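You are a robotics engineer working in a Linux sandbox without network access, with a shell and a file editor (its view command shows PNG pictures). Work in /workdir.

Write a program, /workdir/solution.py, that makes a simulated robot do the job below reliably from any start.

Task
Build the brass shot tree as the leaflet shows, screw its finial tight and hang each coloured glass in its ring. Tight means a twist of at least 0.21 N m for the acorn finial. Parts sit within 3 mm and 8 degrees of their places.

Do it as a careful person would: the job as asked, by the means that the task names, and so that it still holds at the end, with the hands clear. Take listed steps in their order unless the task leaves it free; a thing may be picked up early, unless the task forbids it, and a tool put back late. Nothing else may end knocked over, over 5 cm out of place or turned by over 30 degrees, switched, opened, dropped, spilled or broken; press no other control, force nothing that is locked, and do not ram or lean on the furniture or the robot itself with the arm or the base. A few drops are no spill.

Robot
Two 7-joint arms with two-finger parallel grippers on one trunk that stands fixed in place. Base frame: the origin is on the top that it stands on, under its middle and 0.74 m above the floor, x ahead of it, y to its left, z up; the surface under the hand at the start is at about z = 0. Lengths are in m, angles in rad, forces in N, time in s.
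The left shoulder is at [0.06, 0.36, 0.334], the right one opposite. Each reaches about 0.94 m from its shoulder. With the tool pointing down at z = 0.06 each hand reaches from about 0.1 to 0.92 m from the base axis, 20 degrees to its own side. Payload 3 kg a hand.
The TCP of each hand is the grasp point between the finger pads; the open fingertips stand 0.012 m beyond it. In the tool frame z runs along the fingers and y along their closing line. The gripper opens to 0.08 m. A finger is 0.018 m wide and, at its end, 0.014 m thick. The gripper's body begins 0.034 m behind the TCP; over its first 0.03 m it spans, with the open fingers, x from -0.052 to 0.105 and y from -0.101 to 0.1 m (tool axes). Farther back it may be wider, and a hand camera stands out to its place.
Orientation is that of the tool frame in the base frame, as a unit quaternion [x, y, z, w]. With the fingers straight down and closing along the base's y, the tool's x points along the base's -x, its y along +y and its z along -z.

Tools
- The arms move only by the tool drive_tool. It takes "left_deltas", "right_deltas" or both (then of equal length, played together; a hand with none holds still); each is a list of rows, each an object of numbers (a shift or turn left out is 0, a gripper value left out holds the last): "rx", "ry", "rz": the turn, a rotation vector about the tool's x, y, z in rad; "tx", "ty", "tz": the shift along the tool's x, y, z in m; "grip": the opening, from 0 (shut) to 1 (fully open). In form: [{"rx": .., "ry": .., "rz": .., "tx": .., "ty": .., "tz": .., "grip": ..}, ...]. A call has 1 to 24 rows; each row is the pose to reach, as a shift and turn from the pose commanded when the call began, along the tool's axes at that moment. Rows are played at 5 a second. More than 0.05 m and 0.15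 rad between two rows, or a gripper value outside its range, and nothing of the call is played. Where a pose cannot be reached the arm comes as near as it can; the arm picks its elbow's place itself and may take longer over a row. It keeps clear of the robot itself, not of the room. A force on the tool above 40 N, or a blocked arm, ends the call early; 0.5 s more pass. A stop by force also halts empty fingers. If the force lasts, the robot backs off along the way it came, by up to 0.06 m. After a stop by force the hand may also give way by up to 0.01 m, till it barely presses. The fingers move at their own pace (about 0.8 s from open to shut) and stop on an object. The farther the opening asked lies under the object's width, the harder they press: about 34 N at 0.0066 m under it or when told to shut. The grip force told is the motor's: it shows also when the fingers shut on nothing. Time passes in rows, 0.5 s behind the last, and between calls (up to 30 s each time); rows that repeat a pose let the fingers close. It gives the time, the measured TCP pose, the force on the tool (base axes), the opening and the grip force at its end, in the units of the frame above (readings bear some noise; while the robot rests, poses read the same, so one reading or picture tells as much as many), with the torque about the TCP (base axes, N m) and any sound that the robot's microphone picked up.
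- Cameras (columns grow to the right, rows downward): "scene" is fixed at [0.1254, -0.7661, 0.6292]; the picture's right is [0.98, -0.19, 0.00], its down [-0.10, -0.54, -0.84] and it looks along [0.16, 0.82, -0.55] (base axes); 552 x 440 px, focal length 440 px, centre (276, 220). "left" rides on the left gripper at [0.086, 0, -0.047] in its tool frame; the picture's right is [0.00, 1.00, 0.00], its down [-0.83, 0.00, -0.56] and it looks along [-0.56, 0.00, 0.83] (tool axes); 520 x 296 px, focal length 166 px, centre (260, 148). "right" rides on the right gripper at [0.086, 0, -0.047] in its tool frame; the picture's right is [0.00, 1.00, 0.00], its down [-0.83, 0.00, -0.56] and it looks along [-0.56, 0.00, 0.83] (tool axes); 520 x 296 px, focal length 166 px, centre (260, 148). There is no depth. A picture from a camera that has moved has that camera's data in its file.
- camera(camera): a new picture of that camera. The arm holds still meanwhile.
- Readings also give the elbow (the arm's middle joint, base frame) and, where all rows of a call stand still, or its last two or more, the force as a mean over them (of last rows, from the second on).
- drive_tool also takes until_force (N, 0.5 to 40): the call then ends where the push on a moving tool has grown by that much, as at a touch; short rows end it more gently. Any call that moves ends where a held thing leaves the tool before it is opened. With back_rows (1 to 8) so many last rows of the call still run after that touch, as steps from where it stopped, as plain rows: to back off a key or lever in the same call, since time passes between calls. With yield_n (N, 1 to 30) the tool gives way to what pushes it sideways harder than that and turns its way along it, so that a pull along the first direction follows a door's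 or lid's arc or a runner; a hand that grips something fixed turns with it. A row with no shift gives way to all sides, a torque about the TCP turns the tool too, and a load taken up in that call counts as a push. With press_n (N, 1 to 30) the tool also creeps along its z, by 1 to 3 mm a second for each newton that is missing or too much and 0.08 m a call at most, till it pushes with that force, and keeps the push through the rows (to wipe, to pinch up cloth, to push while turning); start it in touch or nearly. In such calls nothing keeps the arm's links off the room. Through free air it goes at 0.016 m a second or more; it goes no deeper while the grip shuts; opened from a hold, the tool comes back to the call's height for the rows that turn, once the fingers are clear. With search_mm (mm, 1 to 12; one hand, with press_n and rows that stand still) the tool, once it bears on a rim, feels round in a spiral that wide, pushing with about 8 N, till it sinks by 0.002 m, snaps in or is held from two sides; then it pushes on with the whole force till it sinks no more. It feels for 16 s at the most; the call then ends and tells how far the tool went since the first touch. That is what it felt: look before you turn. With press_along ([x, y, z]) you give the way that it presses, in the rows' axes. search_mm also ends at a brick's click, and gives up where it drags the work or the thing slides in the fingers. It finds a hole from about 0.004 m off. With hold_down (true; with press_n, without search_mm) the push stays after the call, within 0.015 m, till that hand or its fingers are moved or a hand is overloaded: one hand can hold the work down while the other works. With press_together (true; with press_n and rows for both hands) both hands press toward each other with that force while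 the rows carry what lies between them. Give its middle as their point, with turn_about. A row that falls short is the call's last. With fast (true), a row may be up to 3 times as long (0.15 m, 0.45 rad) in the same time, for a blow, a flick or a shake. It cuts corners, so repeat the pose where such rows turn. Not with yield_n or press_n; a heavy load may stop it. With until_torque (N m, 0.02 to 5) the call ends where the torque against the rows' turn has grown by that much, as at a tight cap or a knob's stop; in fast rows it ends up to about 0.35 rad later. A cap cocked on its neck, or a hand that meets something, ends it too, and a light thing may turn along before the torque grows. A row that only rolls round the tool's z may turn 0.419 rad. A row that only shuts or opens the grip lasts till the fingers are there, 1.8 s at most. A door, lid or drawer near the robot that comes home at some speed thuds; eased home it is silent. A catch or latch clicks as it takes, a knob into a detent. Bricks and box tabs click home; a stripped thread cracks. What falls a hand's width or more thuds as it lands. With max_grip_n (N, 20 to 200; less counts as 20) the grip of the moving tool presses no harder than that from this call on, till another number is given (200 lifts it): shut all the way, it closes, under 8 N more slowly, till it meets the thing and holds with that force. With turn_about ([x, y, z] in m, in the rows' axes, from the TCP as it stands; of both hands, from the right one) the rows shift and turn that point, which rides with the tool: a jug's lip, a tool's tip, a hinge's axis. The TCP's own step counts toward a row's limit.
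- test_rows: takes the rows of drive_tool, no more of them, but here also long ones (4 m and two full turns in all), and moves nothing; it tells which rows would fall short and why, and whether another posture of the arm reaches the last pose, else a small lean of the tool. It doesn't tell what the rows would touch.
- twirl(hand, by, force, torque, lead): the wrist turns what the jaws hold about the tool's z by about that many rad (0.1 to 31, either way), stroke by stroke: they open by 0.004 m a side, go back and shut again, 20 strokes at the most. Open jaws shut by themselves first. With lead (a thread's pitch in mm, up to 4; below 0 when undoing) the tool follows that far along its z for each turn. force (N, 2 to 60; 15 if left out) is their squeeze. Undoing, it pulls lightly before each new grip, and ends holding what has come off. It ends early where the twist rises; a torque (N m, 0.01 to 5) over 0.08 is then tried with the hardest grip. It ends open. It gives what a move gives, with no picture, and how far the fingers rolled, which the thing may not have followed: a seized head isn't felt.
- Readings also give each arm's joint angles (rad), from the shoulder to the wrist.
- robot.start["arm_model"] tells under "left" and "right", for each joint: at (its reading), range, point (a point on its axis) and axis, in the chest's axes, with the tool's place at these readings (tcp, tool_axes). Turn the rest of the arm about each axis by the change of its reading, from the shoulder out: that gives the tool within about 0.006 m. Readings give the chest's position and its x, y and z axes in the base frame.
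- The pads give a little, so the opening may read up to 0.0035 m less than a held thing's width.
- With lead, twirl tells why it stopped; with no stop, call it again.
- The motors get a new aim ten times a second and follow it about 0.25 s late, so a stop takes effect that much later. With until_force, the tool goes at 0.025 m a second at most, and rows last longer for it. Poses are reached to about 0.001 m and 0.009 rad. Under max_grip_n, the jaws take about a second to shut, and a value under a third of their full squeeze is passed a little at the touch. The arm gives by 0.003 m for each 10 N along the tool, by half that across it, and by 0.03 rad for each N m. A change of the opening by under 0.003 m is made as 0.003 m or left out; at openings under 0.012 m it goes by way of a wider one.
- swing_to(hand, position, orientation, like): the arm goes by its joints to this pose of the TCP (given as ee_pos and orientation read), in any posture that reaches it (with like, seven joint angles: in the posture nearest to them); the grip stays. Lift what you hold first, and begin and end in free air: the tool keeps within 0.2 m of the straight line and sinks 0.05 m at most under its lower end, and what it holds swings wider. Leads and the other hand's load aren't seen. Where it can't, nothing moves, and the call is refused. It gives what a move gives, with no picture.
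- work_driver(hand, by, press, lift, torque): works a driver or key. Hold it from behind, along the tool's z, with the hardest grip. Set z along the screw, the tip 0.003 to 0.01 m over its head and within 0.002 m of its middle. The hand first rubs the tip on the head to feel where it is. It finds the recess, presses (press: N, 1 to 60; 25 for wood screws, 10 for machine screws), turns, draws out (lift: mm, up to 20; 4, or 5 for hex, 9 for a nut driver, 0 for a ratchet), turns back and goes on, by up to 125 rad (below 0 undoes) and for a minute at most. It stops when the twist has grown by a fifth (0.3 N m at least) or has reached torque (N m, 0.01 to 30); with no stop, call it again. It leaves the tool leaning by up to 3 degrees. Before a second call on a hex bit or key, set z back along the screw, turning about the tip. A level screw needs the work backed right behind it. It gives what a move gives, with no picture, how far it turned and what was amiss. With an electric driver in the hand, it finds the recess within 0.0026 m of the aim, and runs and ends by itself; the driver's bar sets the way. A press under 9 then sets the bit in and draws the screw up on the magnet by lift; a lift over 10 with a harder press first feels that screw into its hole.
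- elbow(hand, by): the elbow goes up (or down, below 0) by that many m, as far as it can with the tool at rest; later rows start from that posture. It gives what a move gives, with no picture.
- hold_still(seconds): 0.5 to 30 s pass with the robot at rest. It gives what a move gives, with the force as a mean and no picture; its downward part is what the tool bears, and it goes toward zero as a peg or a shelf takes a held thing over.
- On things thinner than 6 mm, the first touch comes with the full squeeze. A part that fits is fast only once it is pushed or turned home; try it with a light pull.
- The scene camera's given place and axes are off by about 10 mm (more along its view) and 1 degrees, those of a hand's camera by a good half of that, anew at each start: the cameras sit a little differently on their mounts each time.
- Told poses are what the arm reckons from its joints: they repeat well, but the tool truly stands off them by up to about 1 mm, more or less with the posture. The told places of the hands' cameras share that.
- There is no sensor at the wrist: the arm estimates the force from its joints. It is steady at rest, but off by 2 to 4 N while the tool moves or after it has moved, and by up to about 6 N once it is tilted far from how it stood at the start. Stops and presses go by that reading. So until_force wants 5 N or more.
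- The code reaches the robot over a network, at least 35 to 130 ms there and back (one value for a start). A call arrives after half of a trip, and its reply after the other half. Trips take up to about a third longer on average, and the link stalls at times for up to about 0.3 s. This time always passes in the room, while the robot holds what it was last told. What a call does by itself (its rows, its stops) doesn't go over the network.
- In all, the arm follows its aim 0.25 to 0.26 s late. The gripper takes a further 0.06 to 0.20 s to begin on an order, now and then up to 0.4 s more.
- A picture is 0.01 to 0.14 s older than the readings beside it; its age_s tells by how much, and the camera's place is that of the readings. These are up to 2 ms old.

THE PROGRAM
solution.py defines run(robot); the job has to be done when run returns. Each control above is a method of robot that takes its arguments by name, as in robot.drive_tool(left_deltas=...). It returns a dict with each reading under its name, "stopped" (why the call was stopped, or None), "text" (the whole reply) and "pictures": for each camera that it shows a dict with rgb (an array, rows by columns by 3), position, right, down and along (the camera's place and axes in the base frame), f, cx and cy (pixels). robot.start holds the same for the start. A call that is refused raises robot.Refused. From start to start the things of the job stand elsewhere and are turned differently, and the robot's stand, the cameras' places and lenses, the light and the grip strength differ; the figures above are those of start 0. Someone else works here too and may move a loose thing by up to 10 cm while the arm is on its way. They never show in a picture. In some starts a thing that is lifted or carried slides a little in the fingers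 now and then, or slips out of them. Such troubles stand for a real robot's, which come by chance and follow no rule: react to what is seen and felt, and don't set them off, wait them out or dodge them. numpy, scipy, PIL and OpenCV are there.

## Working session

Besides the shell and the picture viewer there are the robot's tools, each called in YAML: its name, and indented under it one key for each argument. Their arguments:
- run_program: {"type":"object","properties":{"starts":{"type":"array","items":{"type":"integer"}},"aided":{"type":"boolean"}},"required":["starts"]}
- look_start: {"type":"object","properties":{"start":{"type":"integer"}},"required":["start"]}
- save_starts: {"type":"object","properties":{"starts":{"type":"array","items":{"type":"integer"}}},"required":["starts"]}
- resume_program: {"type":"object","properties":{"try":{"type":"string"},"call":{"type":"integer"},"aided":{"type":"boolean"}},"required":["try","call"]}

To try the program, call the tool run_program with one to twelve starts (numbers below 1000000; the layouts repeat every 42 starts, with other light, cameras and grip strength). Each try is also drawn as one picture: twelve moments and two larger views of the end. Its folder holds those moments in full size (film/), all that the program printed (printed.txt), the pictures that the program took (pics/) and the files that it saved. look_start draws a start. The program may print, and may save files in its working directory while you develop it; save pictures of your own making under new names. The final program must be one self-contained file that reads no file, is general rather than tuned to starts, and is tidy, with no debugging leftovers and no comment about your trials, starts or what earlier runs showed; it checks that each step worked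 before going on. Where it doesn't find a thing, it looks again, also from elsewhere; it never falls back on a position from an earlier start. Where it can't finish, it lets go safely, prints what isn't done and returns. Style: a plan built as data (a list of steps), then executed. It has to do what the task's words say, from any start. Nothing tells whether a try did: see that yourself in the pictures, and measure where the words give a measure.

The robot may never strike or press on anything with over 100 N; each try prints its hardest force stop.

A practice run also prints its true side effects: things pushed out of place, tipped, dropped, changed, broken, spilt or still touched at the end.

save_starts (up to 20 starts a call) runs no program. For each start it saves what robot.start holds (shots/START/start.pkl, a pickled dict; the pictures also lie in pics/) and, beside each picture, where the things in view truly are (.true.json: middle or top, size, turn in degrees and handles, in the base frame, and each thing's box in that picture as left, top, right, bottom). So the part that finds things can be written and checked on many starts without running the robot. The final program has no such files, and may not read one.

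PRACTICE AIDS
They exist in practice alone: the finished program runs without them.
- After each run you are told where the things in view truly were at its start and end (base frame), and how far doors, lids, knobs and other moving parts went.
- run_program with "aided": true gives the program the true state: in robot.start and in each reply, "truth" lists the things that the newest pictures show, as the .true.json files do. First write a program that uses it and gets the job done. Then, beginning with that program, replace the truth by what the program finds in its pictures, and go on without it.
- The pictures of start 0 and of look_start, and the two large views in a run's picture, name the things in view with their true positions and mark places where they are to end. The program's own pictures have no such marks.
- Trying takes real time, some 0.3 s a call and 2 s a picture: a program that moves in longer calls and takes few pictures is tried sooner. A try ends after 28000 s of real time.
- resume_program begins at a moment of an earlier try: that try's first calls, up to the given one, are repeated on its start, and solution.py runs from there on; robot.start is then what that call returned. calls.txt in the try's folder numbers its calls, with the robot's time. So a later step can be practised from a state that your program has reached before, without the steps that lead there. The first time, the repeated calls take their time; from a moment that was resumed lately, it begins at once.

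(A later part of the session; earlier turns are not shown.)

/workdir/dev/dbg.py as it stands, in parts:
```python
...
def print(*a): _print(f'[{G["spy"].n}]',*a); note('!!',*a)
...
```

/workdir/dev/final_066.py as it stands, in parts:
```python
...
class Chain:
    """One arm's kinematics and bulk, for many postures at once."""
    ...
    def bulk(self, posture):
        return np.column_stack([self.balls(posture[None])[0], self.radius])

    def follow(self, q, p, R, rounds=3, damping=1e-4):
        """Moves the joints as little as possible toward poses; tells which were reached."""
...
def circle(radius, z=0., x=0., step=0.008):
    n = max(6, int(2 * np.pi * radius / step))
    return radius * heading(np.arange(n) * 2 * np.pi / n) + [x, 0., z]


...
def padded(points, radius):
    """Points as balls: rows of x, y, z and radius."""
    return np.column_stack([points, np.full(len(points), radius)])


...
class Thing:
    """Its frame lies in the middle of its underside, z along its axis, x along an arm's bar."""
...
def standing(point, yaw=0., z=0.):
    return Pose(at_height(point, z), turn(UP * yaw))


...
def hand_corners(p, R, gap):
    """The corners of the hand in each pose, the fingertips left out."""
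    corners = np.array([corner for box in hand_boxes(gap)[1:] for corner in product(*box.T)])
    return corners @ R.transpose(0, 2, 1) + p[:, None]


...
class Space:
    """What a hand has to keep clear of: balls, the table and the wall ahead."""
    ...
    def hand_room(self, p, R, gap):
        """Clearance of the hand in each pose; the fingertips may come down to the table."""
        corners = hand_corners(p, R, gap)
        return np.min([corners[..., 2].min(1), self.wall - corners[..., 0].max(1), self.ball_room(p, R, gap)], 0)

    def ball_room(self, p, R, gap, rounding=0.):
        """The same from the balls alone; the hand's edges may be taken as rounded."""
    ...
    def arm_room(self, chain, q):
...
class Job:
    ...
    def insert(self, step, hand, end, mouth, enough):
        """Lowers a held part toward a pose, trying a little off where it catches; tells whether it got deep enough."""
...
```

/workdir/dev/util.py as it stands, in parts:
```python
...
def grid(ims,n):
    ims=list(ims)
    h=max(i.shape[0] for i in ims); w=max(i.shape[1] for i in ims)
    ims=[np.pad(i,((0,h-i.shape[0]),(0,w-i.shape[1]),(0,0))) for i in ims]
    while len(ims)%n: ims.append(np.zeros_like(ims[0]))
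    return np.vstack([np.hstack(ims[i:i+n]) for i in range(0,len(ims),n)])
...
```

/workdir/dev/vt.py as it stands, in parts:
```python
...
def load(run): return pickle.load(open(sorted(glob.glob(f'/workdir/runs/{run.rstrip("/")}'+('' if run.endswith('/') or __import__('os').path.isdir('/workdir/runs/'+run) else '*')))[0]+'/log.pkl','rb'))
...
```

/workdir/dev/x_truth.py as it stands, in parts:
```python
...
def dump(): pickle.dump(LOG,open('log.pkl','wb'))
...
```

View /workdir/v/a.png

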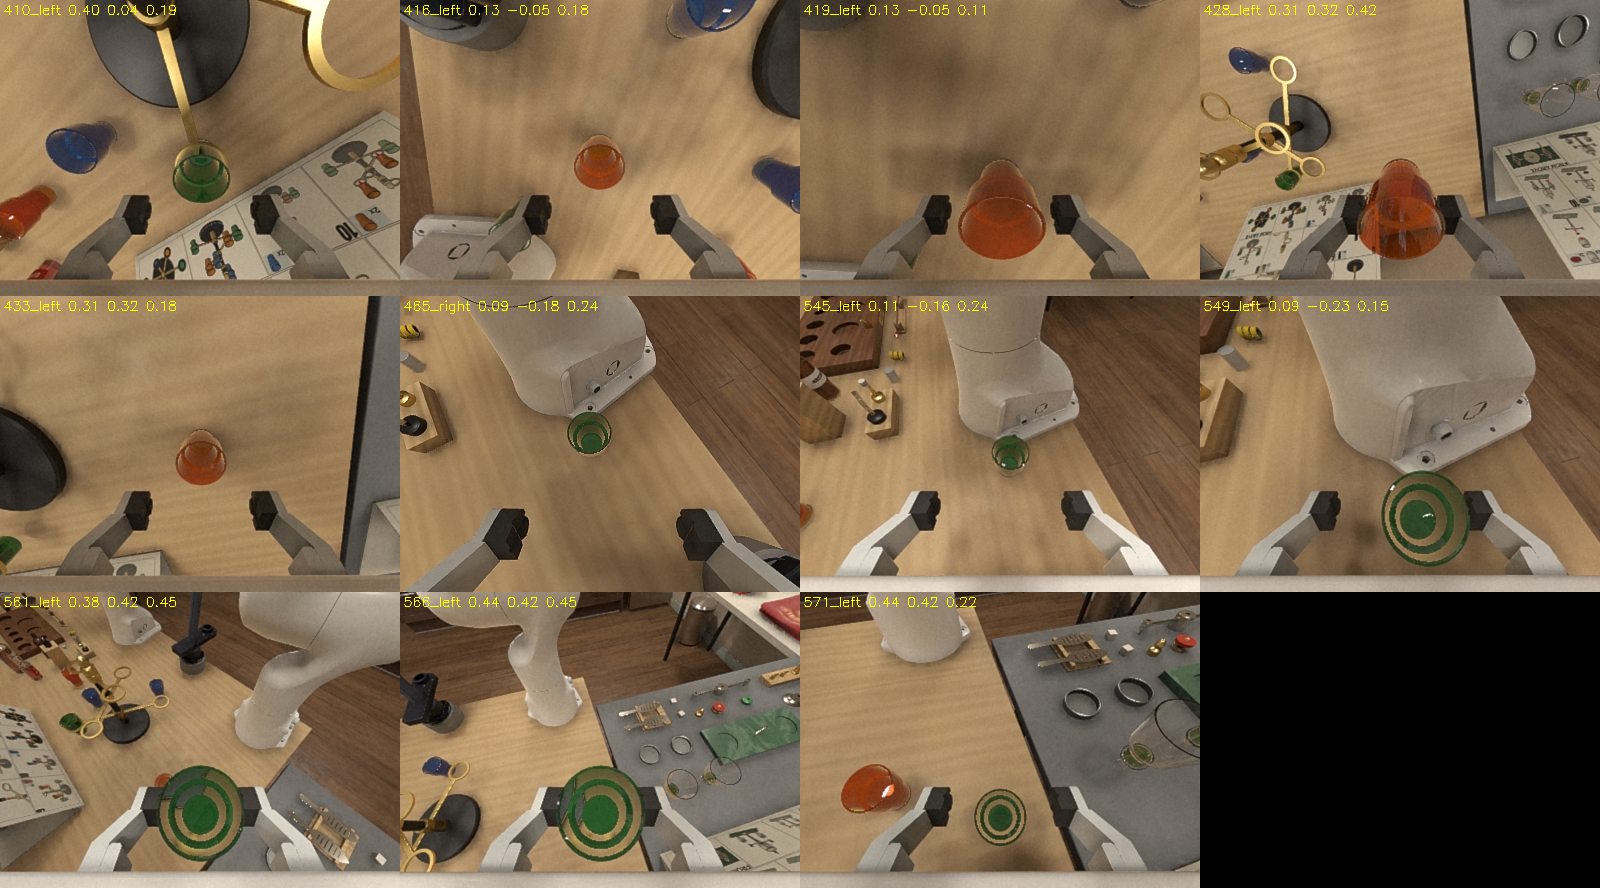

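```bash
cd /workdir/dev; ./mk.sh dbg.py; cat mk.sh
```

```text
2376 ../solution.py
#!/bin/bash
cd /workdir/dev; cat src/*.py "$@" > ../solution.py; python -m py_compile ../solution.py && wc -l ../solution.py
```

run_program:
  starts: [321]
  aided: true

```text
start 321: the program ran to its end; ended at 1283 s after 675 calls; force stops 1, the hardest at 40 N; side effects: none; picture: runs/069_start321/film.png
truly, at the start (base frame, m): tree stand middle [0.343, 0.047, 0.108], turned -86.0 degrees; long tree arm middle [0.361, 0.177, 0.009], turned -3.0 degrees; spacer sleeve middle [0.106, 0.232, 0.023], turned -171.0 degrees; green shooter glass middle [0.254, -0.133, 0.029], turned -25.0 degrees; green shooter glass middle [0.073, -0.233, 0.029], turned 96.0 degrees; medium tree arm middle [0.344, 0.259, 0.009], turned 0.0 degrees; spacer sleeve middle [0.192, -0.285, 0.023], turned 43.0 degrees; orange shooter glass middle [0.369, -0.239, 0.029], turned -138.0 degrees; orange shooter glass middle [0.148, -0.119, 0.029], turned 180.0 degrees; short tree arm middle [0.33, 0.386, 0.009], turned -141.0 degrees; blue shooter glass middle [0.192, 0.028, 0.029], turned 99.0 degrees; blue shooter glass middle [0.367, -0.094, 0.029], turned 162.0 degrees; acorn finial middle [0.496, -0.072, 0.012], turned 30.0 degrees; small rye bottle middle [0.49, -0.465, 0.07], turned -90.0 degrees; red dasher bottle middle [0.465, -0.375, 0.05], turned -90.0 degrees; shot tree leaflet middle [0.649, -0.032, 0.133], turned -92.0 degrees
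truly, at the end (base frame, m): tree stand middle [0.343, 0.047, 0.108], turned -86.0 degrees; long tree arm middle [0.343, 0.047, 0.067], turned -26.0 degrees; green shooter glass middle [0.457, -0.007, 0.056], turned 83.0 degrees; green shooter glass middle [0.229, 0.102, 0.056], turned -86.0 degrees; medium tree arm middle [0.343, 0.046, 0.131], turned 33.0 degrees; spacer sleeve middle [0.342, 0.046, 0.163], turned -113.0 degrees; orange shooter glass middle [0.261, -0.006, 0.12], turned -46.0 degrees; orange shooter glass middle [0.425, 0.1, 0.12], turned -56.0 degrees; short tree arm middle [0.343, 0.047, 0.195], turned -85.0 degrees; blue shooter glass middle [0.349, -0.022, 0.184], turned 163.0 degrees; blue shooter glass middle [0.337, 0.115, 0.184], turned -88.0 degrees; acorn finial middle [0.343, 0.047, 0.225], turned -48.0 degrees; copper stirring spoon middle [0.237, -0.727, 0.021], turned -90.0 degrees; absinthe glass middle [0.42, 0.695, 0.053], turned -90.0 degrees; spoon holder middle [0.237, -0.72, 0.013], turned -90.0 degrees; pewter saucer middle [0.31, 0.695, 0.007], turned -90.0 degrees
[190] thread the sleeve: the sleeve is not seen in its place
[229] aside finial
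[263] pick_out finial True like 0.67 from (400.2 339.9 12.7) to (397.8 342.5 12.7) tilt 102 ERR (0.8 0.5 0.7) tilt 102/103
[366] aside green glass
[366] aside orange glass
[419] hang the green glass: the right arm fell short
[423] aside green glass
[485] hang the green glass: there is no way to take the green glass
[485] aside green glass
[508] hang the green glass: the left hand met something
[518] hang the green glass: the green glass sat badly in the fingers
[675] The tree is built, its finial is tight and the six glasses hang in their rings.
```

```bash
cd /workdir/dev; ./mk.sh; cmp ../solution.py final_066.py && echo restored; ls ../runs | tail -2
```

```text
2284 ../solution.py
restored
068_start343
069_start321
```

```bash
cd /workdir; cmp solution.py dev/final_066.py && echo final-in-place; cd runs/069_start321; awk '/\[41[0-9]\]/,/\[420\]/' log.txt | cut -c1-420 | head -24; echo ......; awk '/\[494\]/,/\[519\]/' log.txt | cut -c1-520 | head -50
```

```text
final-in-place
    [410] swing l [0.2596, 0.7402, 0.4037] F[-1.2, -0.6, 1.5] g0.064 t815.7  head pan, tilt: [0.108, 1.155]
    [411] swing r [0.3734, -0.3291, 0.3642] F[-0.9, 0.6, -0.4] g0.0424 t817.9  head pan, tilt: [0.108, 1.155]
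    [412] swing r [0.1006, -0.1577, 0.3505] F[0.5, 2.4, -1.3] g0.0424 t820.0  head pan, tilt: [0.108, 1.155]
  GRASP green glass right (61.0 -226.8 49.0) yaw 60 tilt -48 cost 55.6 out 2
    [414] drive r [0.1007, -0.1577, 0.3505] F[0.5, 2.6, -1.3] g0.08 t821.2  head pan, tilt: [0.108, 1.155]
    [415] drive r [0.1007, -0.1569, 0.1402] F[0.4, 1.3, -0.5] g0.08 t823.0  head pan, tilt: [0.108, 1.155]
    [416] pic 77 right
  confirm green glass True like 0.92 shift (1.1 0.3 0.0) ERR (-0.1 0.3 -0.0) tilt 0/0
  neighbours
    [417] drive r [0.1019, -0.1571, 0.0714] F[1.1, 1.8, -1.3] g0.08 t826.5 6.0 head pan, tilt: [0.108, 1.155]
    [418] drive r [0.0629, -0.2244, 0.0714] F[1.2, 3.0, -1.5] g0.08 t830.2 6.0 head pan, tilt: [0.108, 1.155]
    [419] drive r [0.063, -0.2248, 0.066] F[-0.4, 1.0, 0.8] g0.08 t831.2 6.0 right hand out of reach, approached as far as the arm can: row 2 (row 2: the arm would meet the robot's body; short by 0.004 m and 0.0 rad) head pan, tilt: [0.108, 1.155]
!! hang the green glass: the right arm fell short
    [420] drive r [0.0631, -0.2246, 0.0714] F[0.0, 1.7, -2.6] g0.08 t832.0  head pan, tilt: [0.108, 1.155]
......
    [494] pic 78 left
  confirm green glass True like 0.79 shift (0.0 -0.6 0.0) ERR (-0.0 -0.3 -0.0) tilt 0/0
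  neighbours
    [495] drive l [0.1059, -0.16, 0.0715] F[0.6, -0.6, -1.4] g0.08 t1014.5 6.0 head pan, tilt: [0.108, 1.155]
    [496] drive l [0.0849, -0.2362, 0.0707] F[-0.5, -0.3, -1.1] g0.08 t1018.3 6.0 head pan, tilt: [0.108, 1.155]
    [497] drive l [0.0849, -0.2368, 0.0492] F[-0.1, 0.0, -0.2] g0.08 t1019.9 6.0 head pan, tilt: [0.108, 1.155]
    [498] pic 79 left
  confirm green glass True like 0.92 shift (-0.1 -0.4 0.0) ERR (-0.1 -0.7 -0.0) tilt 0/0
    [499] drive l [0.0848, -0.2368, 0.0493] F[-0.3, 0.0, 0.1] g0.0462 t1021.7  head pan, tilt: [0.108, 1.155]
    [500] drive l [0.0848, -0.2364, 0.0708] F[0.9, -0.9, -2.0] g0.0462 t1022.4  head pan, tilt: [0.108, 1.155]
    [501] drive l [0.1064, -0.1599, 0.0713] F[1.3, -0.4, -2.2] g0.0462 t1023.6  head pan, tilt: [0.108, 1.155]
    [502] drive l [0.1046, -0.1567, 0.14] F[1.7, -2.8, -2.9] g0.0462 t1024.6  head pan, tilt: [0.108, 1.155]
    [503] drive l [0.1062, -0.16, 0.3504] F[0.9, -1.4, -1.9] g0.0462 t1026.5  head pan, tilt: [0.108, 1.155]
    [504] swing l [0.409, -0.0218, 0.372] F[0.6, -1.0, -1.7] g0.0462 t1029.3  head pan, tilt: [0.108, 1.155]
    [505] swing l [0.3797, 0.4204, 0.3498] F[1.1, -0.8, -0.6] g0.0462 t1031.7  head pan, tilt: [0.108, 1.155]
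    [507] pic 80 left
  grip green glass True sup 0.84/32 slide (0.9 -0.2 1.2) [-0.  -0.1 -0.9] ERR (-0.4 -0.7 -0.2) tilt 1/2
  neighbours ora 0.18:0.64
    [508] drive l [0.3799, 0.4208, 0.0755] F[0.4, 0.0, -0.4] g0.0462 t1034.5  head pan, tilt: [0.108, 1.155] stopped in row 8 (left hand): the force on the tool passed its limit at 40 N (the readings are from after the stop); the commanded pose is now the measured one
!! hang the green glass: the left hand met something
    [509] drive l [0.3808, 0.4206, 0.3503] F[0.7, -1.1, -1.6] g0.0462 t1036.8  head pan, tilt: [0.108, 1.155]
    [510] swing l [0.4612, 0.3992, 0.3504] F[-0.3, -0.2, 0.0] g0.0462 t1038.8  head pan, tilt: [0.108, 1.155]
    [512] pic 81 left
  grip green glass True sup 0.87/30 slide (-0.6 0.4 -0.8) [0.  0.1 1.2] ERR (-0.5 -0.9 0.2) tilt 1/1
  neighbours ora 0.00:-1.00
    [513] drive l [0.4614, 0.4007, 0.0735] F[-1.5, 0.9, 0.9] g0.0462 t1041.3  head pan, tilt: [0.108, 1.155]
    [514] drive l [0.4596, 0.3995, 0.0494] F[-0.4, 0.5, 0.4] g0.0462 t1044.5 6.0 head pan, tilt: [0.108, 1.155]
    [515] drive l [0.4597, 0.3995, 0.0494] F[-0.3, 0.5, 1.0] g0.064 t1045.5  head pan, tilt: [0.108, 1.155]
    [516] drive l [0.4605, 0.3997, 0.1197] F[-1.7, 0.4, 2.7] g0.064 t1046.8  head pan, tilt: [0.108, 1.155]
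    [517] pic 82 left
  confirm green glass True like 0.94 shift (-0.4 1.5 -0.0) ERR (-0.4 0.5 -0.0) tilt 0/0
    [518] drive l [0.461, 0.3989, 0.3498] F[-1.1, -0.1, 1.2] g0.064 t1049.0  head pan, tilt: [0.108, 1.155]
!! hang the green glass: the green glass sat badly in the fingers
    [519] swing l [0.261, 0.7404, 0.404] F[-0.3, -0.3, 0.3] g0.064 t1055.0  head pan, tilt: [0.108, 1.155]
```

```bash
cd /workdir/dev; cat > /tmp/c1.py <<'E'
import sys,pickle,numpy as np,cv2
sys.path.insert(0,'/workdir/dev')
import final_066 as S
D=pickle.load(open('/workdir/runs/069_start321/log.pkl','rb')); L=D['log']
leaf,clut,spots,wall=D['world']
l=L[80]; r=l['readings']
ch=S.Chain(r['arm_model']['left'],np.array(r['chest position']))
q=np.array(r['left_joint angles'])[None]
R=S.Rotation.from_quat(r['left_orientation']).as_matrix(); p=np.array(r['left_ee_pos'])
print('q',q,'z',R[:,2].round(2),'y',R[:,1].round(2),'wall',wall)
print([(k,P[0].round(3)) for k,P,pl,lo in l['things'] if not pl])
for z in np.linspace(p[2],0.07,15):
    q,ok=ch.follow(q,np.array([[p[0],p[1],z]]),R[None],5)
print('q end',q.round(2),ok)
b=ch.bulk(q[0]); print(b[8:].round(3))
for name,balls in (('leaf',leaf),('clut',clut)):
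    d=np.linalg.norm(b[:,None,:3]-balls[None,:,:3],axis=2)-b[:,None,3]-balls[None,:,3]
    i,j=np.unravel_index(d.argmin(),d.shape); print(name,d.min().round(3),i,balls[j].round(3))
    print(name,'hand',S.Space(balls,wall).hand_room(np.array([[p[0],p[1],0.07]]),R[None],0.046))
c=S.hand_corners(np.array([[p[0],p[1],0.07]]),R[None],0.046)[0]; print(c[np.argsort(c[:,2])[:8]].round(3))
print([ (t['name'],np.round(t['centre'],3).tolist()) for t in l['truth']])
im=[cv2.imdecode(L[k]['pic']['rgb'],1)[...,::-1] for k in (80,81,82)]
cv2.imwrite('/workdir/v/a.png',np.hstack(im))
E
python /tmp/c1.py; ls ../runs/069_start321/film ../runs/068_start321/film | tr '\n' ' '
```

```text
q [[-0.335 -0.04  -0.089  2.166  0.349  2.039  0.34 ]] z [-0.63 -0.62 -0.47] y [-0.7   0.71 -0.  ] wall 0.7620000000000002
[('green glass', array([0.38 , 0.42 , 0.301])), ('orange glass', array([ 0.369, -0.239,  0.   ])), ('orange glass', array([0.38, 0.3 , 0.  ])), ('blue glass', array([0.192, 0.028, 0.   ])), ('blue glass', array([ 0.367, -0.094,  0.   ]))]
q end [[-0.32  0.51 -0.06  2.25  0.37  1.44  0.12]] [ True]
[[0.205 0.409 0.61  0.065]
 [0.252 0.487 0.572 0.062]
 [0.292 0.385 0.569 0.062]
 [0.368 0.476 0.533 0.064]
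 [0.392 0.487 0.468 0.066]
 [0.445 0.46  0.417 0.06 ]
 [0.491 0.445 0.356 0.044]
 [0.51  0.454 0.305 0.046]
 [0.528 0.463 0.254 0.056]
 [0.495 0.501 0.249 0.056]
 [0.472 0.527 0.245 0.054]
 [0.491 0.538 0.207 0.054]
 [0.509 0.549 0.168 0.052]
 [0.537 0.576 0.19  0.05 ]
 [0.484 0.524 0.149 0.048]]
leaf 0.04 21 [0.631 0.57  0.127 0.023]
leaf hand [0.025]
clut 0.034 22 [0.42  0.6   0.145 0.018]
clut hand [0.01221161]
[[0.409 0.48  0.044]
 [0.44  0.449 0.044]
 [0.353 0.465 0.064]
 [0.424 0.393 0.064]
 [0.336 0.523 0.065]
 [0.482 0.375 0.065]
 [0.438 0.509 0.066]
 [0.469 0.478 0.066]]
[('tree stand', [0.343, 0.047, 0.108]), ('long tree arm', [0.343, 0.047, 0.067]), ('spacer sleeve', [0.343, 0.046, 0.099]), ('green shooter glass', [0.457, -0.007, 0.056]), ('green shooter glass', [0.379, 0.42, 0.33]), ('medium tree arm', [0.343, 0.046, 0.131]), ('spacer sleeve', [0.342, 0.046, 0.163]), ('orange shooter glass', [0.369, -0.239, 0.029]), ('orange shooter glass', [0.38, 0.3, 0.029]), ('short tree arm', [0.343, 0.047, 0.195]), ('blue shooter glass', [0.192, 0.028, 0.029]), ('blue shooter glass', [0.367, -0.094, 0.029]), ('acorn finial', [0.343, 0.047, 0.225]), ('absinthe glass', [0.42, 0.595, 0.053]), ('copper stirring spoon', [0.237, -0.727, 0.021]), ('pewter saucer', [0.31, 0.595, 0.007])]
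../runs/068_start321/film: 00_0s.png 01_39s.png 02_61s.png 03_148s.png 04_208s.png 05_297s.png 06_372s.png 07_513s.png 08_881s.png 09_1148s.png 10_1283s.png 11_1425s.png  ../runs/069_start321/film: 00_0s.png 01_37s.png 02_61s.png 03_148s.png 04_205s.png 05_262s.png 06_367s.png 07_457s.png 08_742s.png 09_1018s.png 10_1134s.png 11_1283s.png 
```

View /workdir/v/a.png

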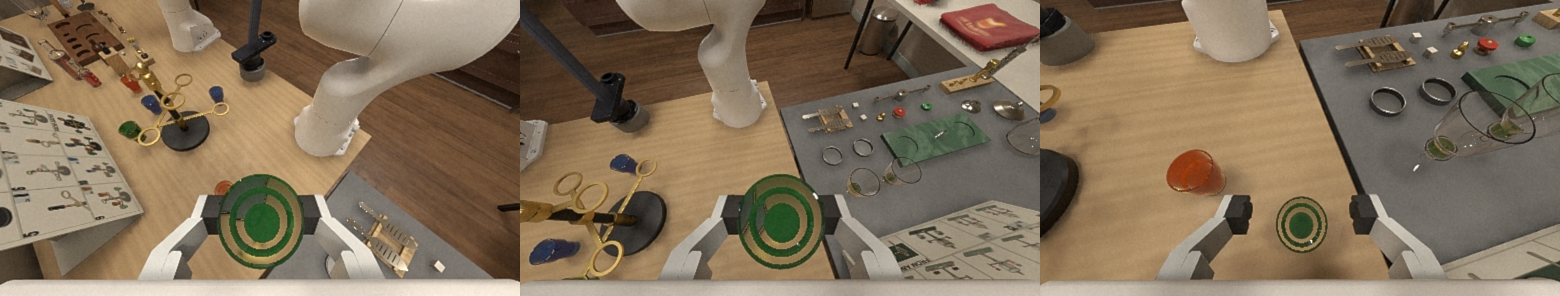

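```bash
cd /workdir/dev; cat > /tmp/c2.py <<'E'
import sys,pickle,numpy as np,cv2
import matplotlib; matplotlib.use('Agg'); import matplotlib.pyplot as plt
D=pickle.load(open('/workdir/runs/069_start321/log.pkl','rb')); L=D['log']
leaf,clut,spots,wall=D['world']
f,a=plt.subplots(1,1,figsize=(9,7))
m=clut[:,1]>0.35; s=a.scatter(clut[m,0],clut[m,1],c=clut[m,2],s=30,cmap='jet'); plt.colorbar(s)
m=leaf[:,1]>0.35; a.scatter(leaf[m,0],leaf[m,1],c='k',s=8); m=spots[:,1]>0.3; a.scatter(spots[m,0],spots[m,1],c='0.7',s=3); a.set_aspect(1); a.grid()
plt.savefig('/workdir/v/b.png',dpi=70)
for k in range(14):
    print(k,L[k]['hand'],np.round(L[k]['pic']['position'],2),np.round(L[k]['pic']['along'],2))
T={(t['name'],tuple(t['centre'])):t for l in L for t in l['truth'] or []}
for t in T.values():
    if t['centre'][1]>0.45 and t['centre'][0]>0.25: print(t['name'],t['centre'],t.get('size'))
E
python /tmp/c2.py; cat src/i_eyes.py | sed -n 1,110p
```

```text
# ------------------------------------------------------------------- the eyes

OUTLOOKS = {  # x, y, and the hand's yaw and tilt in degrees
    'right': [(0.42, -0.44, 0, -25), (0.52, -0.17, 30, -34), (0.38, 0.08, 70, -20), (0.22, -0.1, 130, -15)],
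    'left': [(0.42, 0.46, 0, -25), (0.52, 0.2, -30, -34), (0.33, -0.2, -70, -20), (0.22, 0.14, -130, -15)]}
PARTS = (*COLOURS, *COLOURS, 'sleeve', 'sleeve', *REACH, 'finial')
LENS = np.array([0.086, 0., -0.047])
IN_HAND = np.array([0.001, 0.0002, 0.001, 0.005, 0.02, 0.025])
ON_TREE = np.array([0.0015, 0.0015, 0.0015, 0.012, 0.012, 0.05])
LEANING = np.array([0.005, 0.005, 0.005, 0.05, 0.1, 0.1])
AT_STUD = np.array([0.003, 0.003, 0.0007, 0.002, 0.002, 0.])


class Eyes:
    """Keeps what the bench knows in step with what the hands' cameras show."""

    def __init__(self, bench):
        self.bench = bench

    def look(self, hand):
        bench, picture = self.bench, hand.call('camera', camera=hand.name)['pictures'][hand.name]
        return View(hand, picture, np.concatenate([bench.trunk, bench.leaflets, bench.other(hand).balls()]))

    def look_from(self, ways, hands):
        """A picture from the best of some outlooks, in a list that is empty if none can be reached."""
        bench = self.bench
        way = bench.enter(lambda: bench.best(ways, bench.besides(), [hand for hand in hands if not hand.thing]))
        if not way:
            return []
        if way.hand.gap < 0.07:
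            way.hand.jaws(0.08)
        if way.goal.p[2] < SAFE_Z - 0.02:
            way.hand.move(way.goal)
        return [self.look(way.hand)]

    def tour(self, stray=0.):
        """Pictures of the whole table; with stray, from somewhere else than usual."""
        views = []
        for hand in self.bench.hands[::-1]:
            for x, y, yaw, tilt in OUTLOOKS[hand.name]:
                dx, dy, spin = stray * self.bench.dice.uniform(-1, 1, 3) * [0.05, 0.1, 30]
                pose = Pose(np.array([min(x + dx, 0.52), y + dy, SAFE_Z - 0.01]), tool_axes(rad(yaw + spin), rad(tilt)))
                views += self.look_from([Way(pose)], [hand])
        return views

    def look_round(self, point, count=3):
        """Pictures down onto a point from several sides."""
        views, first = [], self.bench.dice.uniform(0, 2 * np.pi)
        for side in first + np.arange(count) * 2 * np.pi / count:
            ways = [Way(Pose(at_height(point + off * heading(side) - R @ LENS, SAFE_Z - 0.01), R), 100 * (0.13 - off))
                    for R in (tool_axes(yaw, rad(-20)) for yaw in YAWS[::2]) for off in (0.13, 0.06)]
            views += self.look_from(ways, [view.hand for view in views[-1:]]) or self.look_from(ways, self.bench.hands)
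        return views

    def look_at_post(self):
        """Close pictures of the post's top: from straight above, for its hexagon, and as a held part meets it."""
        views, foot = [], self.bench.stand.pose.p
        for hand, side in product(self.bench.hands, (-80, 0, 80)):
            ways = []
            for stray in range(-40, 41, 20):
                R = tool_axes(bearing(foot - hand.chain.shoulder) + rad(side + stray), rad(-8 if side else 0))
                p = at_height(foot, 0.283) - R @ LENS if side else at_height(foot, 0.245)
                ways.append(Way(Pose(p, R), abs(stray) / 20))
            views += self.look_from(ways, [hand])
        return views

    def survey(self, stray):
        """Finds the stand, sets the cameras right on it, and finds the parts and what stands about."""
        bench = self.bench
        bench.things = []
        views = self.tour(stray)
        for hand in bench.hands:
            hand.table_colour = table_colour([view for view in views if view.hand is hand])
        stand = bench.stand = next(iter(find_stands(views)), None)
        if not stand:
            raise Trouble('the stand was not seen')
        calibrate(stand, views, (10, 8, 6, 3, 2), below=0.02)
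        calibrate(stand, views, (4, 3, 2, 1.5))
        stand.placed, bench.things, bench.leaflets = True, [stand], find_leaflets(views)
        if len(bench.leaflets):
            bench.wall = np.median(bench.leaflets[bench.leaflets[:, 2] < 0, 0]) + 0.19
        for view in views:
            view.bodies = np.concatenate([view.bodies, bench.leaflets])
        close = self.look_at_post()
        views += close
        calibrate(stand, views, (6, 4, 3, 2), below=0.06)
        stand.pose = standing(stand.pose.p, hexagon_yaw(stand, close))
        calibrate(stand, views, (5, 4, 3, 2, 2, 1.5, 1.5))
        if support(stand, close, [])[0] < 0.55:
            raise Trouble('the stand was not seen clearly')
        for kind in dict.fromkeys(PARTS):
            found = candidates(kind, views, bench.besides(), FIELD, REST_TILTS['finial'][1] * (kind == 'finial'))
            found = [thing for score, thing in found if score > 0.45]
            for _ in range(PARTS.count(kind)):
                found = [thing for thing in found if not any(map(thing.overlaps, bench.besides()))]
                bench.things.append(found[0] if found else Thing(kind, standing(stand.pose.p), lost=True))
        for thing in bench.things:
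            if thing.lost and not self.pick_out(thing, views, FIELD, 0.5):
                self.search(thing)
        bench.clutter, bench.spots = find_clutter(views, bench.things, np.concatenate([bench.trunk, bench.leaflets]))

    def fit_on_tree(self, arm, views):
        """An arm where the pictures show it; it may have turned on the post, or be seen from very near."""
        others = self.bench.besides(arm)
        fits = [fit(best_of(arm, views, rad(np.arange(-12, 12.1, 0.5)), 0., 1.), views, others, ON_TREE),
                fit(arm, views, others, ON_TREE, reaches=(16, 12, 10, 7, 5, 3, 2, 1.5))]
        return max(fits, key=lambda guess: support(guess, views, others)[0])
Traceback (most recent call last):
  File "/tmp/c2.py", line 2, in <module>
    import matplotlib; matplotlib.use('Agg'); import matplotlib.pyplot as plt
    ^^^^^^^^^^^^^^^^^
ModuleNotFoundError: No module named 'matplotlib'
```

```bash
cd /workdir/dev; cat > /tmp/c2.py <<'E'
import sys,pickle,numpy as np,cv2
sys.path.insert(0,'/workdir/dev')
import final_066 as S
D=pickle.load(open('/workdir/runs/069_start321/log.pkl','rb')); L=D['log']
leaf,clut,spots,wall=D['world']
T={(t['name'],tuple(t['centre'])):t for l in L for t in l['truth'] or []}
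for t in T.values():
    if t['centre'][1]>0.45 and t['centre'][0]>0.25: print(t['name'],t['centre'],t.get('size'))
r=L[80]['readings']; R=S.Rotation.from_quat(r['left_orientation']).as_matrix(); p=np.array(r['left_ee_pos'])
ch=S.Chain(r['arm_model']['left'],np.array(r['chest position'])); q=np.array(r['left_joint angles'])[None]
g=[t for t in T.values() if t['name']=='absinthe glass' and t['centre'][1]<0.6][0]
rim=S.padded(S.circle(g['size'][0]/2)+[g['centre'][0],g['centre'][1],g['size'][2]],0.001)
for z in np.r_[np.linspace(0.35,0.16,6),np.arange(0.14,0.06,-0.01)]:
    P=np.array([[p[0],p[1],z]]); q,ok=ch.follow(q,P,R[None],5)
    sp=S.Space(rim,9); b=ch.bulk(q[0])
    d=np.linalg.norm(b[:,None,:3]-rim[None,:,:3],axis=2)-b[:,None,3]
    print('%.2f'%z,'rim-hand',sp.ball_room(P,R[None],0.046).round(3),'rim-arm',d.min().round(3),'clut',S.Space(clut,9).ball_room(P,R[None],0.046).round(3))
print('rim in tool frame',((rim[:,:3]-[p[0],p[1],0.09])@R).round(3)[::3])
m=(clut[:,1]>0.5)&(clut[:,1]<0.66)&(clut[:,0]>0.33)&(clut[:,0]<0.52); print(len(clut[m]), np.unique(clut[m][:,:2].round(3),axis=0).tolist(), np.unique(clut[m][:,2:].round(3),axis=0).tolist())
E
python /tmp/c2.py; grep -n "def find_clutter" -A48 src/f4_find.py
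```

```text
absinthe glass [0.42, 0.695, 0.053] [0.062, 0.06, 0.105]
pewter saucer [0.31, 0.695, 0.007] [0.058, 0.058, 0.014]
absinthe glass [0.42, 0.595, 0.053] [0.062, 0.06, 0.105]
pewter saucer [0.31, 0.595, 0.007] [0.058, 0.058, 0.014]
0.35 rim-hand [0.025] rim-arm 0.283 clut [0.025]
0.31 rim-hand [0.025] rim-arm 0.246 clut [0.025]
0.27 rim-hand [0.025] rim-arm 0.209 clut [0.025]
0.24 rim-hand [0.025] rim-arm 0.172 clut [0.025]
0.20 rim-hand [0.025] rim-arm 0.136 clut [0.025]
0.16 rim-hand [0.025] rim-arm 0.101 clut [0.025]
0.14 rim-hand [0.025] rim-arm 0.083 clut [0.018]
0.13 rim-hand [0.025] rim-arm 0.075 clut [0.016]
0.12 rim-hand [0.025] rim-arm 0.066 clut [0.016]
0.11 rim-hand [0.025] rim-arm 0.058 clut [0.016]
0.10 rim-hand [0.019] rim-arm 0.051 clut [0.016]
0.09 rim-hand [0.01] rim-arm 0.043 clut [0.013]
0.08 rim-hand [0.001] rim-arm 0.037 clut [0.012]
0.07 rim-hand [0.002] rim-arm 0.031 clut [0.012]
0.06 rim-hand [0.006] rim-arm 0.025 clut [0.012]
rim in tool frame [[-0.069  0.074 -0.16 ]
 [-0.073  0.096 -0.168]
 [-0.069  0.118 -0.16 ]
 [-0.058  0.127 -0.14 ]
 [-0.048  0.118 -0.121]
 [-0.044  0.096 -0.113]
 [-0.048  0.074 -0.121]
 [-0.059  0.065 -0.141]]
106 [[0.41, 0.62], [0.42, 0.6], [0.42, 0.61], [0.42, 0.62], [0.42, 0.63], [0.42, 0.64], [0.42, 0.65], [0.43, 0.61], [0.43, 0.62], [0.43, 0.63], [0.43, 0.64], [0.43, 0.65], [0.44, 0.63], [0.44, 0.64], [0.44, 0.65]] [[0.015, 0.018], [0.025, 0.018], [0.035, 0.018], [0.045, 0.018], [0.055, 0.018], [0.065, 0.018], [0.075, 0.018], [0.085, 0.018], [0.095, 0.018], [0.105, 0.018], [0.115, 0.018], [0.125, 0.018], [0.135, 0.018], [0.145, 0.018], [0.155, 0.018]]
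165:def find_clutter(views, things, fixed):
166-    """Balls over what else stands about, as high as the pictures leave it possible; and spots of open table."""
167-    places = raster(FIELD, 0.01)[:, :, None] + np.outer(np.arange(0.005, 0.16, 0.01), UP)
168-    foot = places[:, :, 0]
169-    free, looks = np.zeros((2, *places.shape[:3]))
170-    table, shown = np.zeros((2, *foot.shape[:2]))
171-    for view in views:
172-        pixels = view.project(places)
173-        bare, seen = view.lookup(bare_pixels(view), pixels)
174-        free, looks = free + (bare & seen), looks + seen
175-        table += (bare & seen)[..., 0] & view.lookup(wooden(view), pixels[:, :, 0])[0]
176-        shown += seen[..., 0] & ~hidden_by_balls(view.bodies, foot.reshape(-1, 3), view.camera.p).reshape(shown.shape)
177-    ours = cKDTree(np.concatenate([thing.balls()[:, :2] for thing in things])).query(foot[..., :2])[0] < 0.026
178-    known = ours | (shown < 2)
179-    for *centre, radius in fixed[fixed[:, 2] < 0.1]:
180-        known |= apart(foot, centre) < radius + 0.025
181-    solid = np.logical_and.accumulate((free <= looks // 8)[..., 1:], 2) & ~known[..., None]
182-    solid[..., :7] |= solid[..., 3:4]
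183-    solid &= solid[..., 2:3]
184-    spots = ndimage.binary_erosion(ours | (table >= 2), iterations=4)
185-    return padded(places[:, :, 1:][solid & ~ndimage.binary_erosion(solid)], 0.018), foot[::2, ::2][spots[::2, ::2]]
186-
187-
188-def hexagon_yaw(stand, views):
189-    """The bearing of a corner of the post, from the directions of the edges round its top."""
190-    patch = raster([[-0.009] * 2, [0.009] * 2], 0.0002)
191-    inside, total = apart(patch, UP) < 0.0085, 0
192-    for view in views:
193-        if apart(view.camera.p, stand.pose.p) < 0.01:
194-            pixels = view.project(patch + at_height(stand.pose.p, HEX_TOP)).astype(np.float32)
195-            image = np.log(cv2.remap(view.rgb, pixels, None, cv2.INTER_CUBIC).clip(0) + 10)
196-            x, y = np.gradient(cv2.GaussianBlur(image, (0, 0), 1.5) @ np.array([1., 0., -0.5]))
197-            slope = x + 1j * y
198-            total += (inside * slope ** 6 / (abs(slope) ** 4 + 1e-12) / (abs(slope) ** 2 + 0.05 ** 2)).sum()
199-    return np.angle(-total) / 6
```

```bash
cd /workdir/dev; ls -d ../runs/*/log.pkl | wc -l; cat ../runs/067_start277/printed.txt | cut -c1-260 | head -30; cat > /tmp/c3.py <<'E'
import sys,pickle,glob,numpy as np
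sys.path.insert(0,'/workdir/dev')
import final_066 as S
np.set_printoptions(precision=2,suppress=True,linewidth=200)
out=[]
for f in sorted(glob.glob('/workdir/runs/0[456]*/log.pkl')):
    try: L=pickle.load(open(f,'rb'))['log']
    except Exception as e: continue
    for a,b in zip(L,L[1:]):
        h=a['hand']
        if h!=b['hand'] or b['call']-a['call']>2: continue
        ra,rb=a['readings'],b['readings']
        if 'arm_model' not in ra: continue
        pa,pb=np.array(ra[h+'_ee_pos']),np.array(rb[h+'_ee_pos'])
        if pa[2]<0.33 or pb[2]>0.25: continue
        ch=S.Chain(ra['arm_model'][h],np.array(ra['chest position'])); q=np.array(ra[h+'_joint angles'])[None]; q0=q[0].copy()
        R=S.Rotation.from_quat(rb[h+'_orientation']).as_matrix(); m=9
        for p in np.linspace(pa,pb,12):
            q,ok=ch.follow(q,p[None],R[None],4); m=min(m,np.minimum(q-ch.low,ch.high-q).min())
        t=np.array(rb[h+'_joint angles'])
        e=np.linalg.norm(ch.balls(q)[0]-ch.balls(t[None])[0],axis=1)
        out.append((e[14:].max(),e.max(),m,q0,q[0],t,f[14:26],h))
print(len(out),ch.low,ch.high)
e=np.array([o[:3] for o in out]); print('wrist part err pct',np.percentile(e[:,0],[50,80,90,95,99,100]).round(3)*1000,'all',np.percentile(e[:,1],[50,80,90,95,99,100]).round(3)*1000)
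for o in sorted(out,key=lambda o:-o[0])[:14]: print('%.3f %.3f m%.2f'%o[:3],*o[3:])
E
python /tmp/c3.py
```

```text
96
clock: 798.6
left_ee_pos: [0.462, 0.1097, 0.0823]
left_orientation: [0.976, 0.217, 0.003, 0.001]
left_contact_force: [-1.6, -0.2, 0.0]
left_torque: [-0.08, 0.04, 0.09]
left_finger_gap: 0.0477
left_finger_force: 42.1
left_joint angles: [-1.656, -0.443, 2.309, 2.44, 0.723, 0.496, -2.658]
left_elbow: [0.1371, 0.18, 0.596]
left joints allow a turn about the tool's z of: [1.222, -5.061]
the left forearm leant on something, up to 18 N
304 [-2.86 -1.73 -2.86  0.1  -2.86 -0.58 -3.65] [2.86 1.73 2.86 3.04 2.86 3.12 2.08]
wrist part err pct [1. 1. 2. 3. 6. 7.] all [ 1.  2.  3.  6. 10. 10.]
0.007 0.007 m0.45 [ 0.47 -0.28  0.28  2.46  0.23  0.54 -0.28] [ 0.58  0.27  0.17  2.58  0.01 -0.12 -0.15] [ 0.58  0.27  0.18  2.57  0.08 -0.12 -0.21] 049_start23/ right
0.006 0.010 m0.75 [ 0.33 -0.07  0.33  2.08  0.23  1.21 -2.05] [ 0.36  0.3   0.33  2.29  0.15  0.65 -2.05] [ 0.46  0.29  0.23  2.29  0.2   0.65 -2.09] 054_start75/ right
0.006 0.010 m0.38 [ 0.87 -0.08  0.13  2.11  0.02  1.1   1.59] [ 0.88  0.29  0.12  2.31 -0.1   0.56  1.7 ] [ 0.78  0.29  0.21  2.3  -0.16  0.56  1.74] 054_start83/ left
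0.006 0.010 m0.76 [ 1.12 -0.07  0.23  2.1  -0.36  1.33 -0.96] [ 1.12  0.29  0.19  2.28 -0.57  0.85 -0.66] [ 1.01  0.29  0.3   2.27 -0.61  0.87 -0.63] 069_start321 right
0.005 0.010 m0.75 [ 1.09 -0.09  0.24  2.12 -0.39  1.27 -1.1 ] [ 1.1   0.29  0.2   2.29 -0.66  0.82 -0.79] [ 0.99  0.29  0.31  2.28 -0.69  0.83 -0.76] 050_start46/ right
0.005 0.008 m0.91 [0.61 0.07 0.15 1.9  0.06 1.36 0.33] [0.63 0.37 0.14 2.13 0.   0.82 0.39] [ 0.56  0.38  0.21  2.13 -0.03  0.82  0.42] 054_start78/ left
0.005 0.007 m0.75 [ 0.93 -0.05  0.3   2.08  0.01  1.11  0.64] [ 0.96  0.32  0.26  2.28 -0.16  0.54  0.77] [ 1.03  0.31  0.2   2.28 -0.12  0.54  0.74] 065_start123 right
0.004 0.007 m0.80 [ 0.01 -0.02  0.53  2.04  0.01  1.12 -2.27] [ 0.08  0.36  0.45  2.23 -0.24  0.6  -2.1 ] [ 0.02  0.37  0.5   2.23 -0.28  0.61 -2.08] 051_start66/ left
0.004 0.008 m1.01 [0.35 0.15 0.29 1.81 0.01 1.39 0.24] [ 0.38  0.44  0.26  2.03 -0.08  0.88  0.28] [ 0.44  0.43  0.2   2.03 -0.04  0.88  0.25] 051_start63/ left
0.004 0.008 m0.73 [ 0.19 -0.09  0.09  2.15  0.56  1.42 -2.21] [ 0.21  0.29  0.12  2.3   0.67  0.94 -2.46] [ 0.13  0.29  0.2   2.3   0.64  0.93 -2.45] 065_start211 left
0.004 0.006 m0.89 [ 0.56  0.1   0.35  1.9  -0.04  1.15 -2.75] [ 0.59  0.31  0.33  2.07 -0.14  0.78 -2.69] [ 0.65  0.31  0.26  2.07 -0.11  0.78 -2.71] 054_start75/ right
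0.004 0.007 m0.82 [ 0.71  0.08  0.36  1.9   0.03  1.37 -2.84] [ 0.73  0.28  0.35  2.08 -0.03  1.01 -2.8 ] [ 0.81  0.27  0.26  2.08 -0.    1.01 -2.82] 051_start57/ right
0.004 0.005 m0.59 [ 0.72 -0.17  0.3   2.21  0.06  1.09  1.32] [ 0.73  0.23  0.29  2.41 -0.16  0.52  1.49] [ 0.79  0.23  0.23  2.41 -0.13  0.52  1.47] 051_start66/ left
0.003 0.005 m0.63 [ 0.77  0.01  0.38  2.01 -0.    1.12 -3.02] [ 0.79  0.24  0.36  2.17 -0.12  0.78 -2.95] [ 0.86  0.24  0.29  2.17 -0.09  0.78 -2.96] 051_start60/ right
```

```bash
cd /workdir/runs/066_start277; awk '$2>780 && $2<803' calls.txt | tr '\n' ';'; cat printed.txt; cat ../067_start277/solution.py | head -20; grep -n "class Pose" -A52 /workdir/dev/src/a_head.py
```

```text
375 781.4 s drive_tool;376 782.5 s drive_tool;377 783.6 s drive_tool;378 785.5 s drive_tool;379 787.4 s swing_to;380 789.2 s swing_to;381 789.3 s test_rows;382 789.3 s camera;383 792.1 s drive_tool;384 792.1 s camera;385 793.4 s drive_tool;386 794.1 s drive_tool;387 795.3 s drive_tool;388 798.6 s drive_tool;389 801.6 s drive_tool;thread the sleeve: the right arm fell short
thread the short arm: the short arm is not where it was
hang the green glass: the left arm met something
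The tree is built, its finial is tight and the six glasses hang in their rings.
def run(robot):
    print('\n'.join(l for l in robot.start.get('text','').split('\n') if not l.startswith(('right_','chest')))[:1500])
    for c in ('scene','left'):
        robot.camera(camera=c)
77:class Pose:
78-    p: np.ndarray
79-    R: np.ndarray = field(default_factory=lambda: np.eye(3))
80-
81-    def __matmul__(self, other):
82-        return Pose(self.p + self.R @ other.p, self.R @ other.R)
83-
84-    def inverse(self):
85-        return Pose(-self.R.T @ self.p, self.R.T)
86-
87-    def carry(self, points):
88-        return points @ self.R.T + self.p
89-
90-    def local(self, points):
91-        return (points - self.p) @ self.R
92-
93-    def shifted(self, by):
94-        return Pose(self.p + by, self.R)
95-
96-    def at_height(self, z):
97-        return Pose(at_height(self.p, z), self.R)
98-
99-    def toward(self, other, step, angle):
100-        """Poses on the straight way to another one, that one included."""
101-        swing = rotvec(self.R.T @ other.R)
102-        n = int(max(np.linalg.norm(other.p - self.p) / step, np.linalg.norm(swing) / angle)) + 1
103-        return [Pose(self.p + (other.p - self.p) * k / n, self.R @ turn(swing * k / n))
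104-                for k in range(1, n + 1)]
```

```bash
cd /workdir; cat > solution.py <<'E'
import pickle
def run(robot):
    keep = {k: v for k, v in robot.start.items() if k not in ('pictures', 'truth')}
    pickle.dump(keep, open('entry.pkl', 'wb'))
    print(keep['left_ee_pos'], keep['left_orientation'], keep['left_joint angles'])
E
```

```text
(no output)
```

resume_program:
  try: "066_start277"
  call: 380

```text
start 277: the program ran to its end; ended at 789 s after 0 calls; force stops 0; side effects: tr shot00 is still touched; picture: runs/070_start277/film.png
truly, at the start (base frame, m): tree stand middle [0.346, 0.057, 0.108], turned -93.0 degrees; long tree arm middle [0.375, 0.18, 0.009], turned 0.0 degrees; spacer sleeve middle [0.395, -0.14, 0.023], turned -58.0 degrees; green shooter glass middle [0.478, -0.124, 0.029], turned 122.0 degrees; green shooter glass middle [0.136, -0.189, 0.029], turned 101.0 degrees; medium tree arm middle [0.403, 0.256, 0.009], turned -6.0 degrees; spacer sleeve middle [0.154, 0.175, 0.023], turned -137.0 degrees; orange shooter glass middle [0.323, -0.278, 0.029], turned -108.0 degrees; orange shooter glass middle [0.302, -0.081, 0.029], turned -103.0 degrees; short tree arm middle [0.31, 0.386, 0.009], turned -141.0 degrees; blue shooter glass middle [0.183, 0.106, 0.029], turned 141.0 degrees; blue shooter glass middle [0.107, 0.014, 0.029], turned -5.0 degrees; acorn finial middle [0.249, -0.221, 0.012], turned 95.0 degrees; shot tree leaflet middle [0.652, -0.057, 0.133], turned -87.0 degrees; red dasher bottle middle [0.465, -0.375, 0.05], turned -90.0 degrees; mist pump middle [0.36, -0.385, 0.057], turned -90.0 degrees
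truly, at the end (base frame, m): tree stand middle [0.346, 0.056, 0.108], turned -93.0 degrees; long tree arm middle [0.347, 0.056, 0.067], turned -155.0 degrees; spacer sleeve middle [0.347, 0.057, 0.099], turned 24.0 degrees; green shooter glass middle [0.461, 0.111, 0.33], turned 88.0 degrees; medium tree arm middle [0.346, 0.056, 0.131], turned 86.0 degrees; spacer sleeve middle [0.346, 0.057, 0.163], turned -127.0 degrees; orange shooter glass middle [0.323, -0.278, 0.029], turned -108.0 degrees; orange shooter glass middle [0.302, -0.081, 0.029], turned -103.0 degrees; short tree arm middle [0.346, 0.056, 0.195], turned 145.0 degrees; blue shooter glass middle [0.183, 0.106, 0.029], turned 141.0 degrees; blue shooter glass middle [0.479, 0.38, 0.029], turned -64.0 degrees; acorn finial middle [0.346, 0.056, 0.225], turned 10.0 degrees; shot tree leaflet middle [0.652, -0.057, 0.133], turned -87.0 degrees; copper stirring spoon middle [0.237, -0.727, 0.021], turned -90.0 degrees; spoon holder middle [0.237, -0.72, 0.013], turned -90.0 degrees; bar board middle [0.38, -0.73, 0.022], turned -90.0 degrees
[0.4604, 0.1106, 0.3495] [0.975, 0.22, 0.0, 0.0] [-0.545, -0.466, 0.995, 2.272, 0.421, 1.171, -2.475]
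```

```bash
cd /workdir/dev; ./mk.sh; cmp ../solution.py final_066.py && echo restored; ls ../runs | tail -1
```

```text
2284 ../solution.py
restored
070_start277
```

```bash
cd /workdir/dev; cat > /tmp/c4.py <<'E'
import sys,pickle,glob,numpy as np
sys.path.insert(0,'/workdir/dev')
import final_066 as S
np.set_printoptions(precision=2,suppress=True,linewidth=200)
r=pickle.load(open('/workdir/runs/070_start277/entry.pkl','rb'))
am=r.get('arm_model') or pickle.load(open('/workdir/runs/069_start321/log.pkl','rb'))['log'][0]['readings']['arm_model']
ch=S.Chain(am['left'],np.array(r['chest position'])); q0=np.array(r['left_joint angles'])[None]
R=S.Rotation.from_quat(r['left_orientation']).as_matrix(); p=np.array(r['left_ee_pos'])
sp=S.Space(np.concatenate([S.Thing('finial',S.standing(np.array([0.346,0.056,0]),0.,0.204)).balls()]),9)
for n in (8,12,30,100):
    q=q0.copy()
    for z in np.linspace(p[2],0.076,n): q,ok=ch.follow(q,np.array([[p[0],p[1],z]]),R[None],3)
    print(n,q,ok,sp.arm_room(ch,q)*1000)
    for z in np.linspace(0.076,p[2],n): q,ok=ch.follow(q,np.array([[p[0],p[1],z]]),R[None],3)
    print('  back',q)
t=np.array([[-1.656,-0.443,2.309,2.44,0.723,0.496,-2.658]]); print('true',t,sp.arm_room(ch,t)*1000)
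q=q0.copy()
for z in np.linspace(p[2],0.076,15):
    q,ok=ch.follow(q,np.array([[p[0],p[1],z]]),R[None],3); print('%.3f'%z,q,sp.arm_room(ch,q)*1000)
E
python /tmp/c4.py
```

```text
8 [[-1.7  -0.44  2.36  2.44  0.71  0.48 -2.64]] [ True] [-6.86]
  back [[-1.42  0.51  2.1   2.27 -0.47  1.19 -1.77]]
12 [[-1.67 -0.46  2.32  2.44  0.75  0.5  -2.67]] [ True] [-6.82]
  back [[-0.53 -0.46  0.98  2.27  0.41  1.17 -2.47]]
30 [[-1.68 -0.45  2.34  2.44  0.73  0.49 -2.66]] [ True] [-6.57]
  back [[-1.5   0.46  2.16  2.27 -0.41  1.17 -1.81]]
100 [[-1.67 -0.46  2.33  2.44  0.75  0.49 -2.67]] [ True] [-6.78]
  back [[-0.53 -0.46  0.98  2.27  0.41  1.17 -2.47]]
true [[-1.66 -0.44  2.31  2.44  0.72  0.5  -2.66]] [-1.64]
0.349 [[-0.54 -0.47  0.99  2.27  0.42  1.17 -2.47]] [25.]
0.330 [[-0.55 -0.45  1.02  2.31  0.42  1.12 -2.47]] [25.]
0.310 [[-0.57 -0.42  1.06  2.34  0.42  1.06 -2.47]] [25.]
0.291 [[-0.59 -0.39  1.09  2.37  0.42  1.   -2.46]] [25.]
0.271 [[-0.61 -0.36  1.14  2.39  0.4   0.94 -2.44]] [25.]
0.252 [[-0.65 -0.32  1.19  2.42  0.38  0.88 -2.42]] [25.]
0.232 [[-0.7  -0.26  1.26  2.44  0.35  0.82 -2.4 ]] [25.]
0.213 [[-0.78 -0.2   1.35  2.46  0.29  0.75 -2.35]] [25.]
0.193 [[-0.96 -0.1   1.52  2.48  0.16  0.68 -2.26]] [25.]
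0.174 [[-1.28 -0.14  1.86  2.48  0.23  0.63 -2.31]] [25.]
0.154 [[-1.39 -0.23  1.98  2.48  0.37  0.6  -2.41]] [25.]
0.135 [[-1.48 -0.29  2.09  2.48  0.48  0.57 -2.48]] [25.]
0.115 [[-1.55 -0.35  2.18  2.47  0.57  0.54 -2.55]] [22.82]
0.096 [[-1.62 -0.4   2.26  2.46  0.66  0.52 -2.6 ]] [6.91]
0.076 [[-1.68 -0.45  2.34  2.44  0.73  0.49 -2.66]] [-6.55]
```

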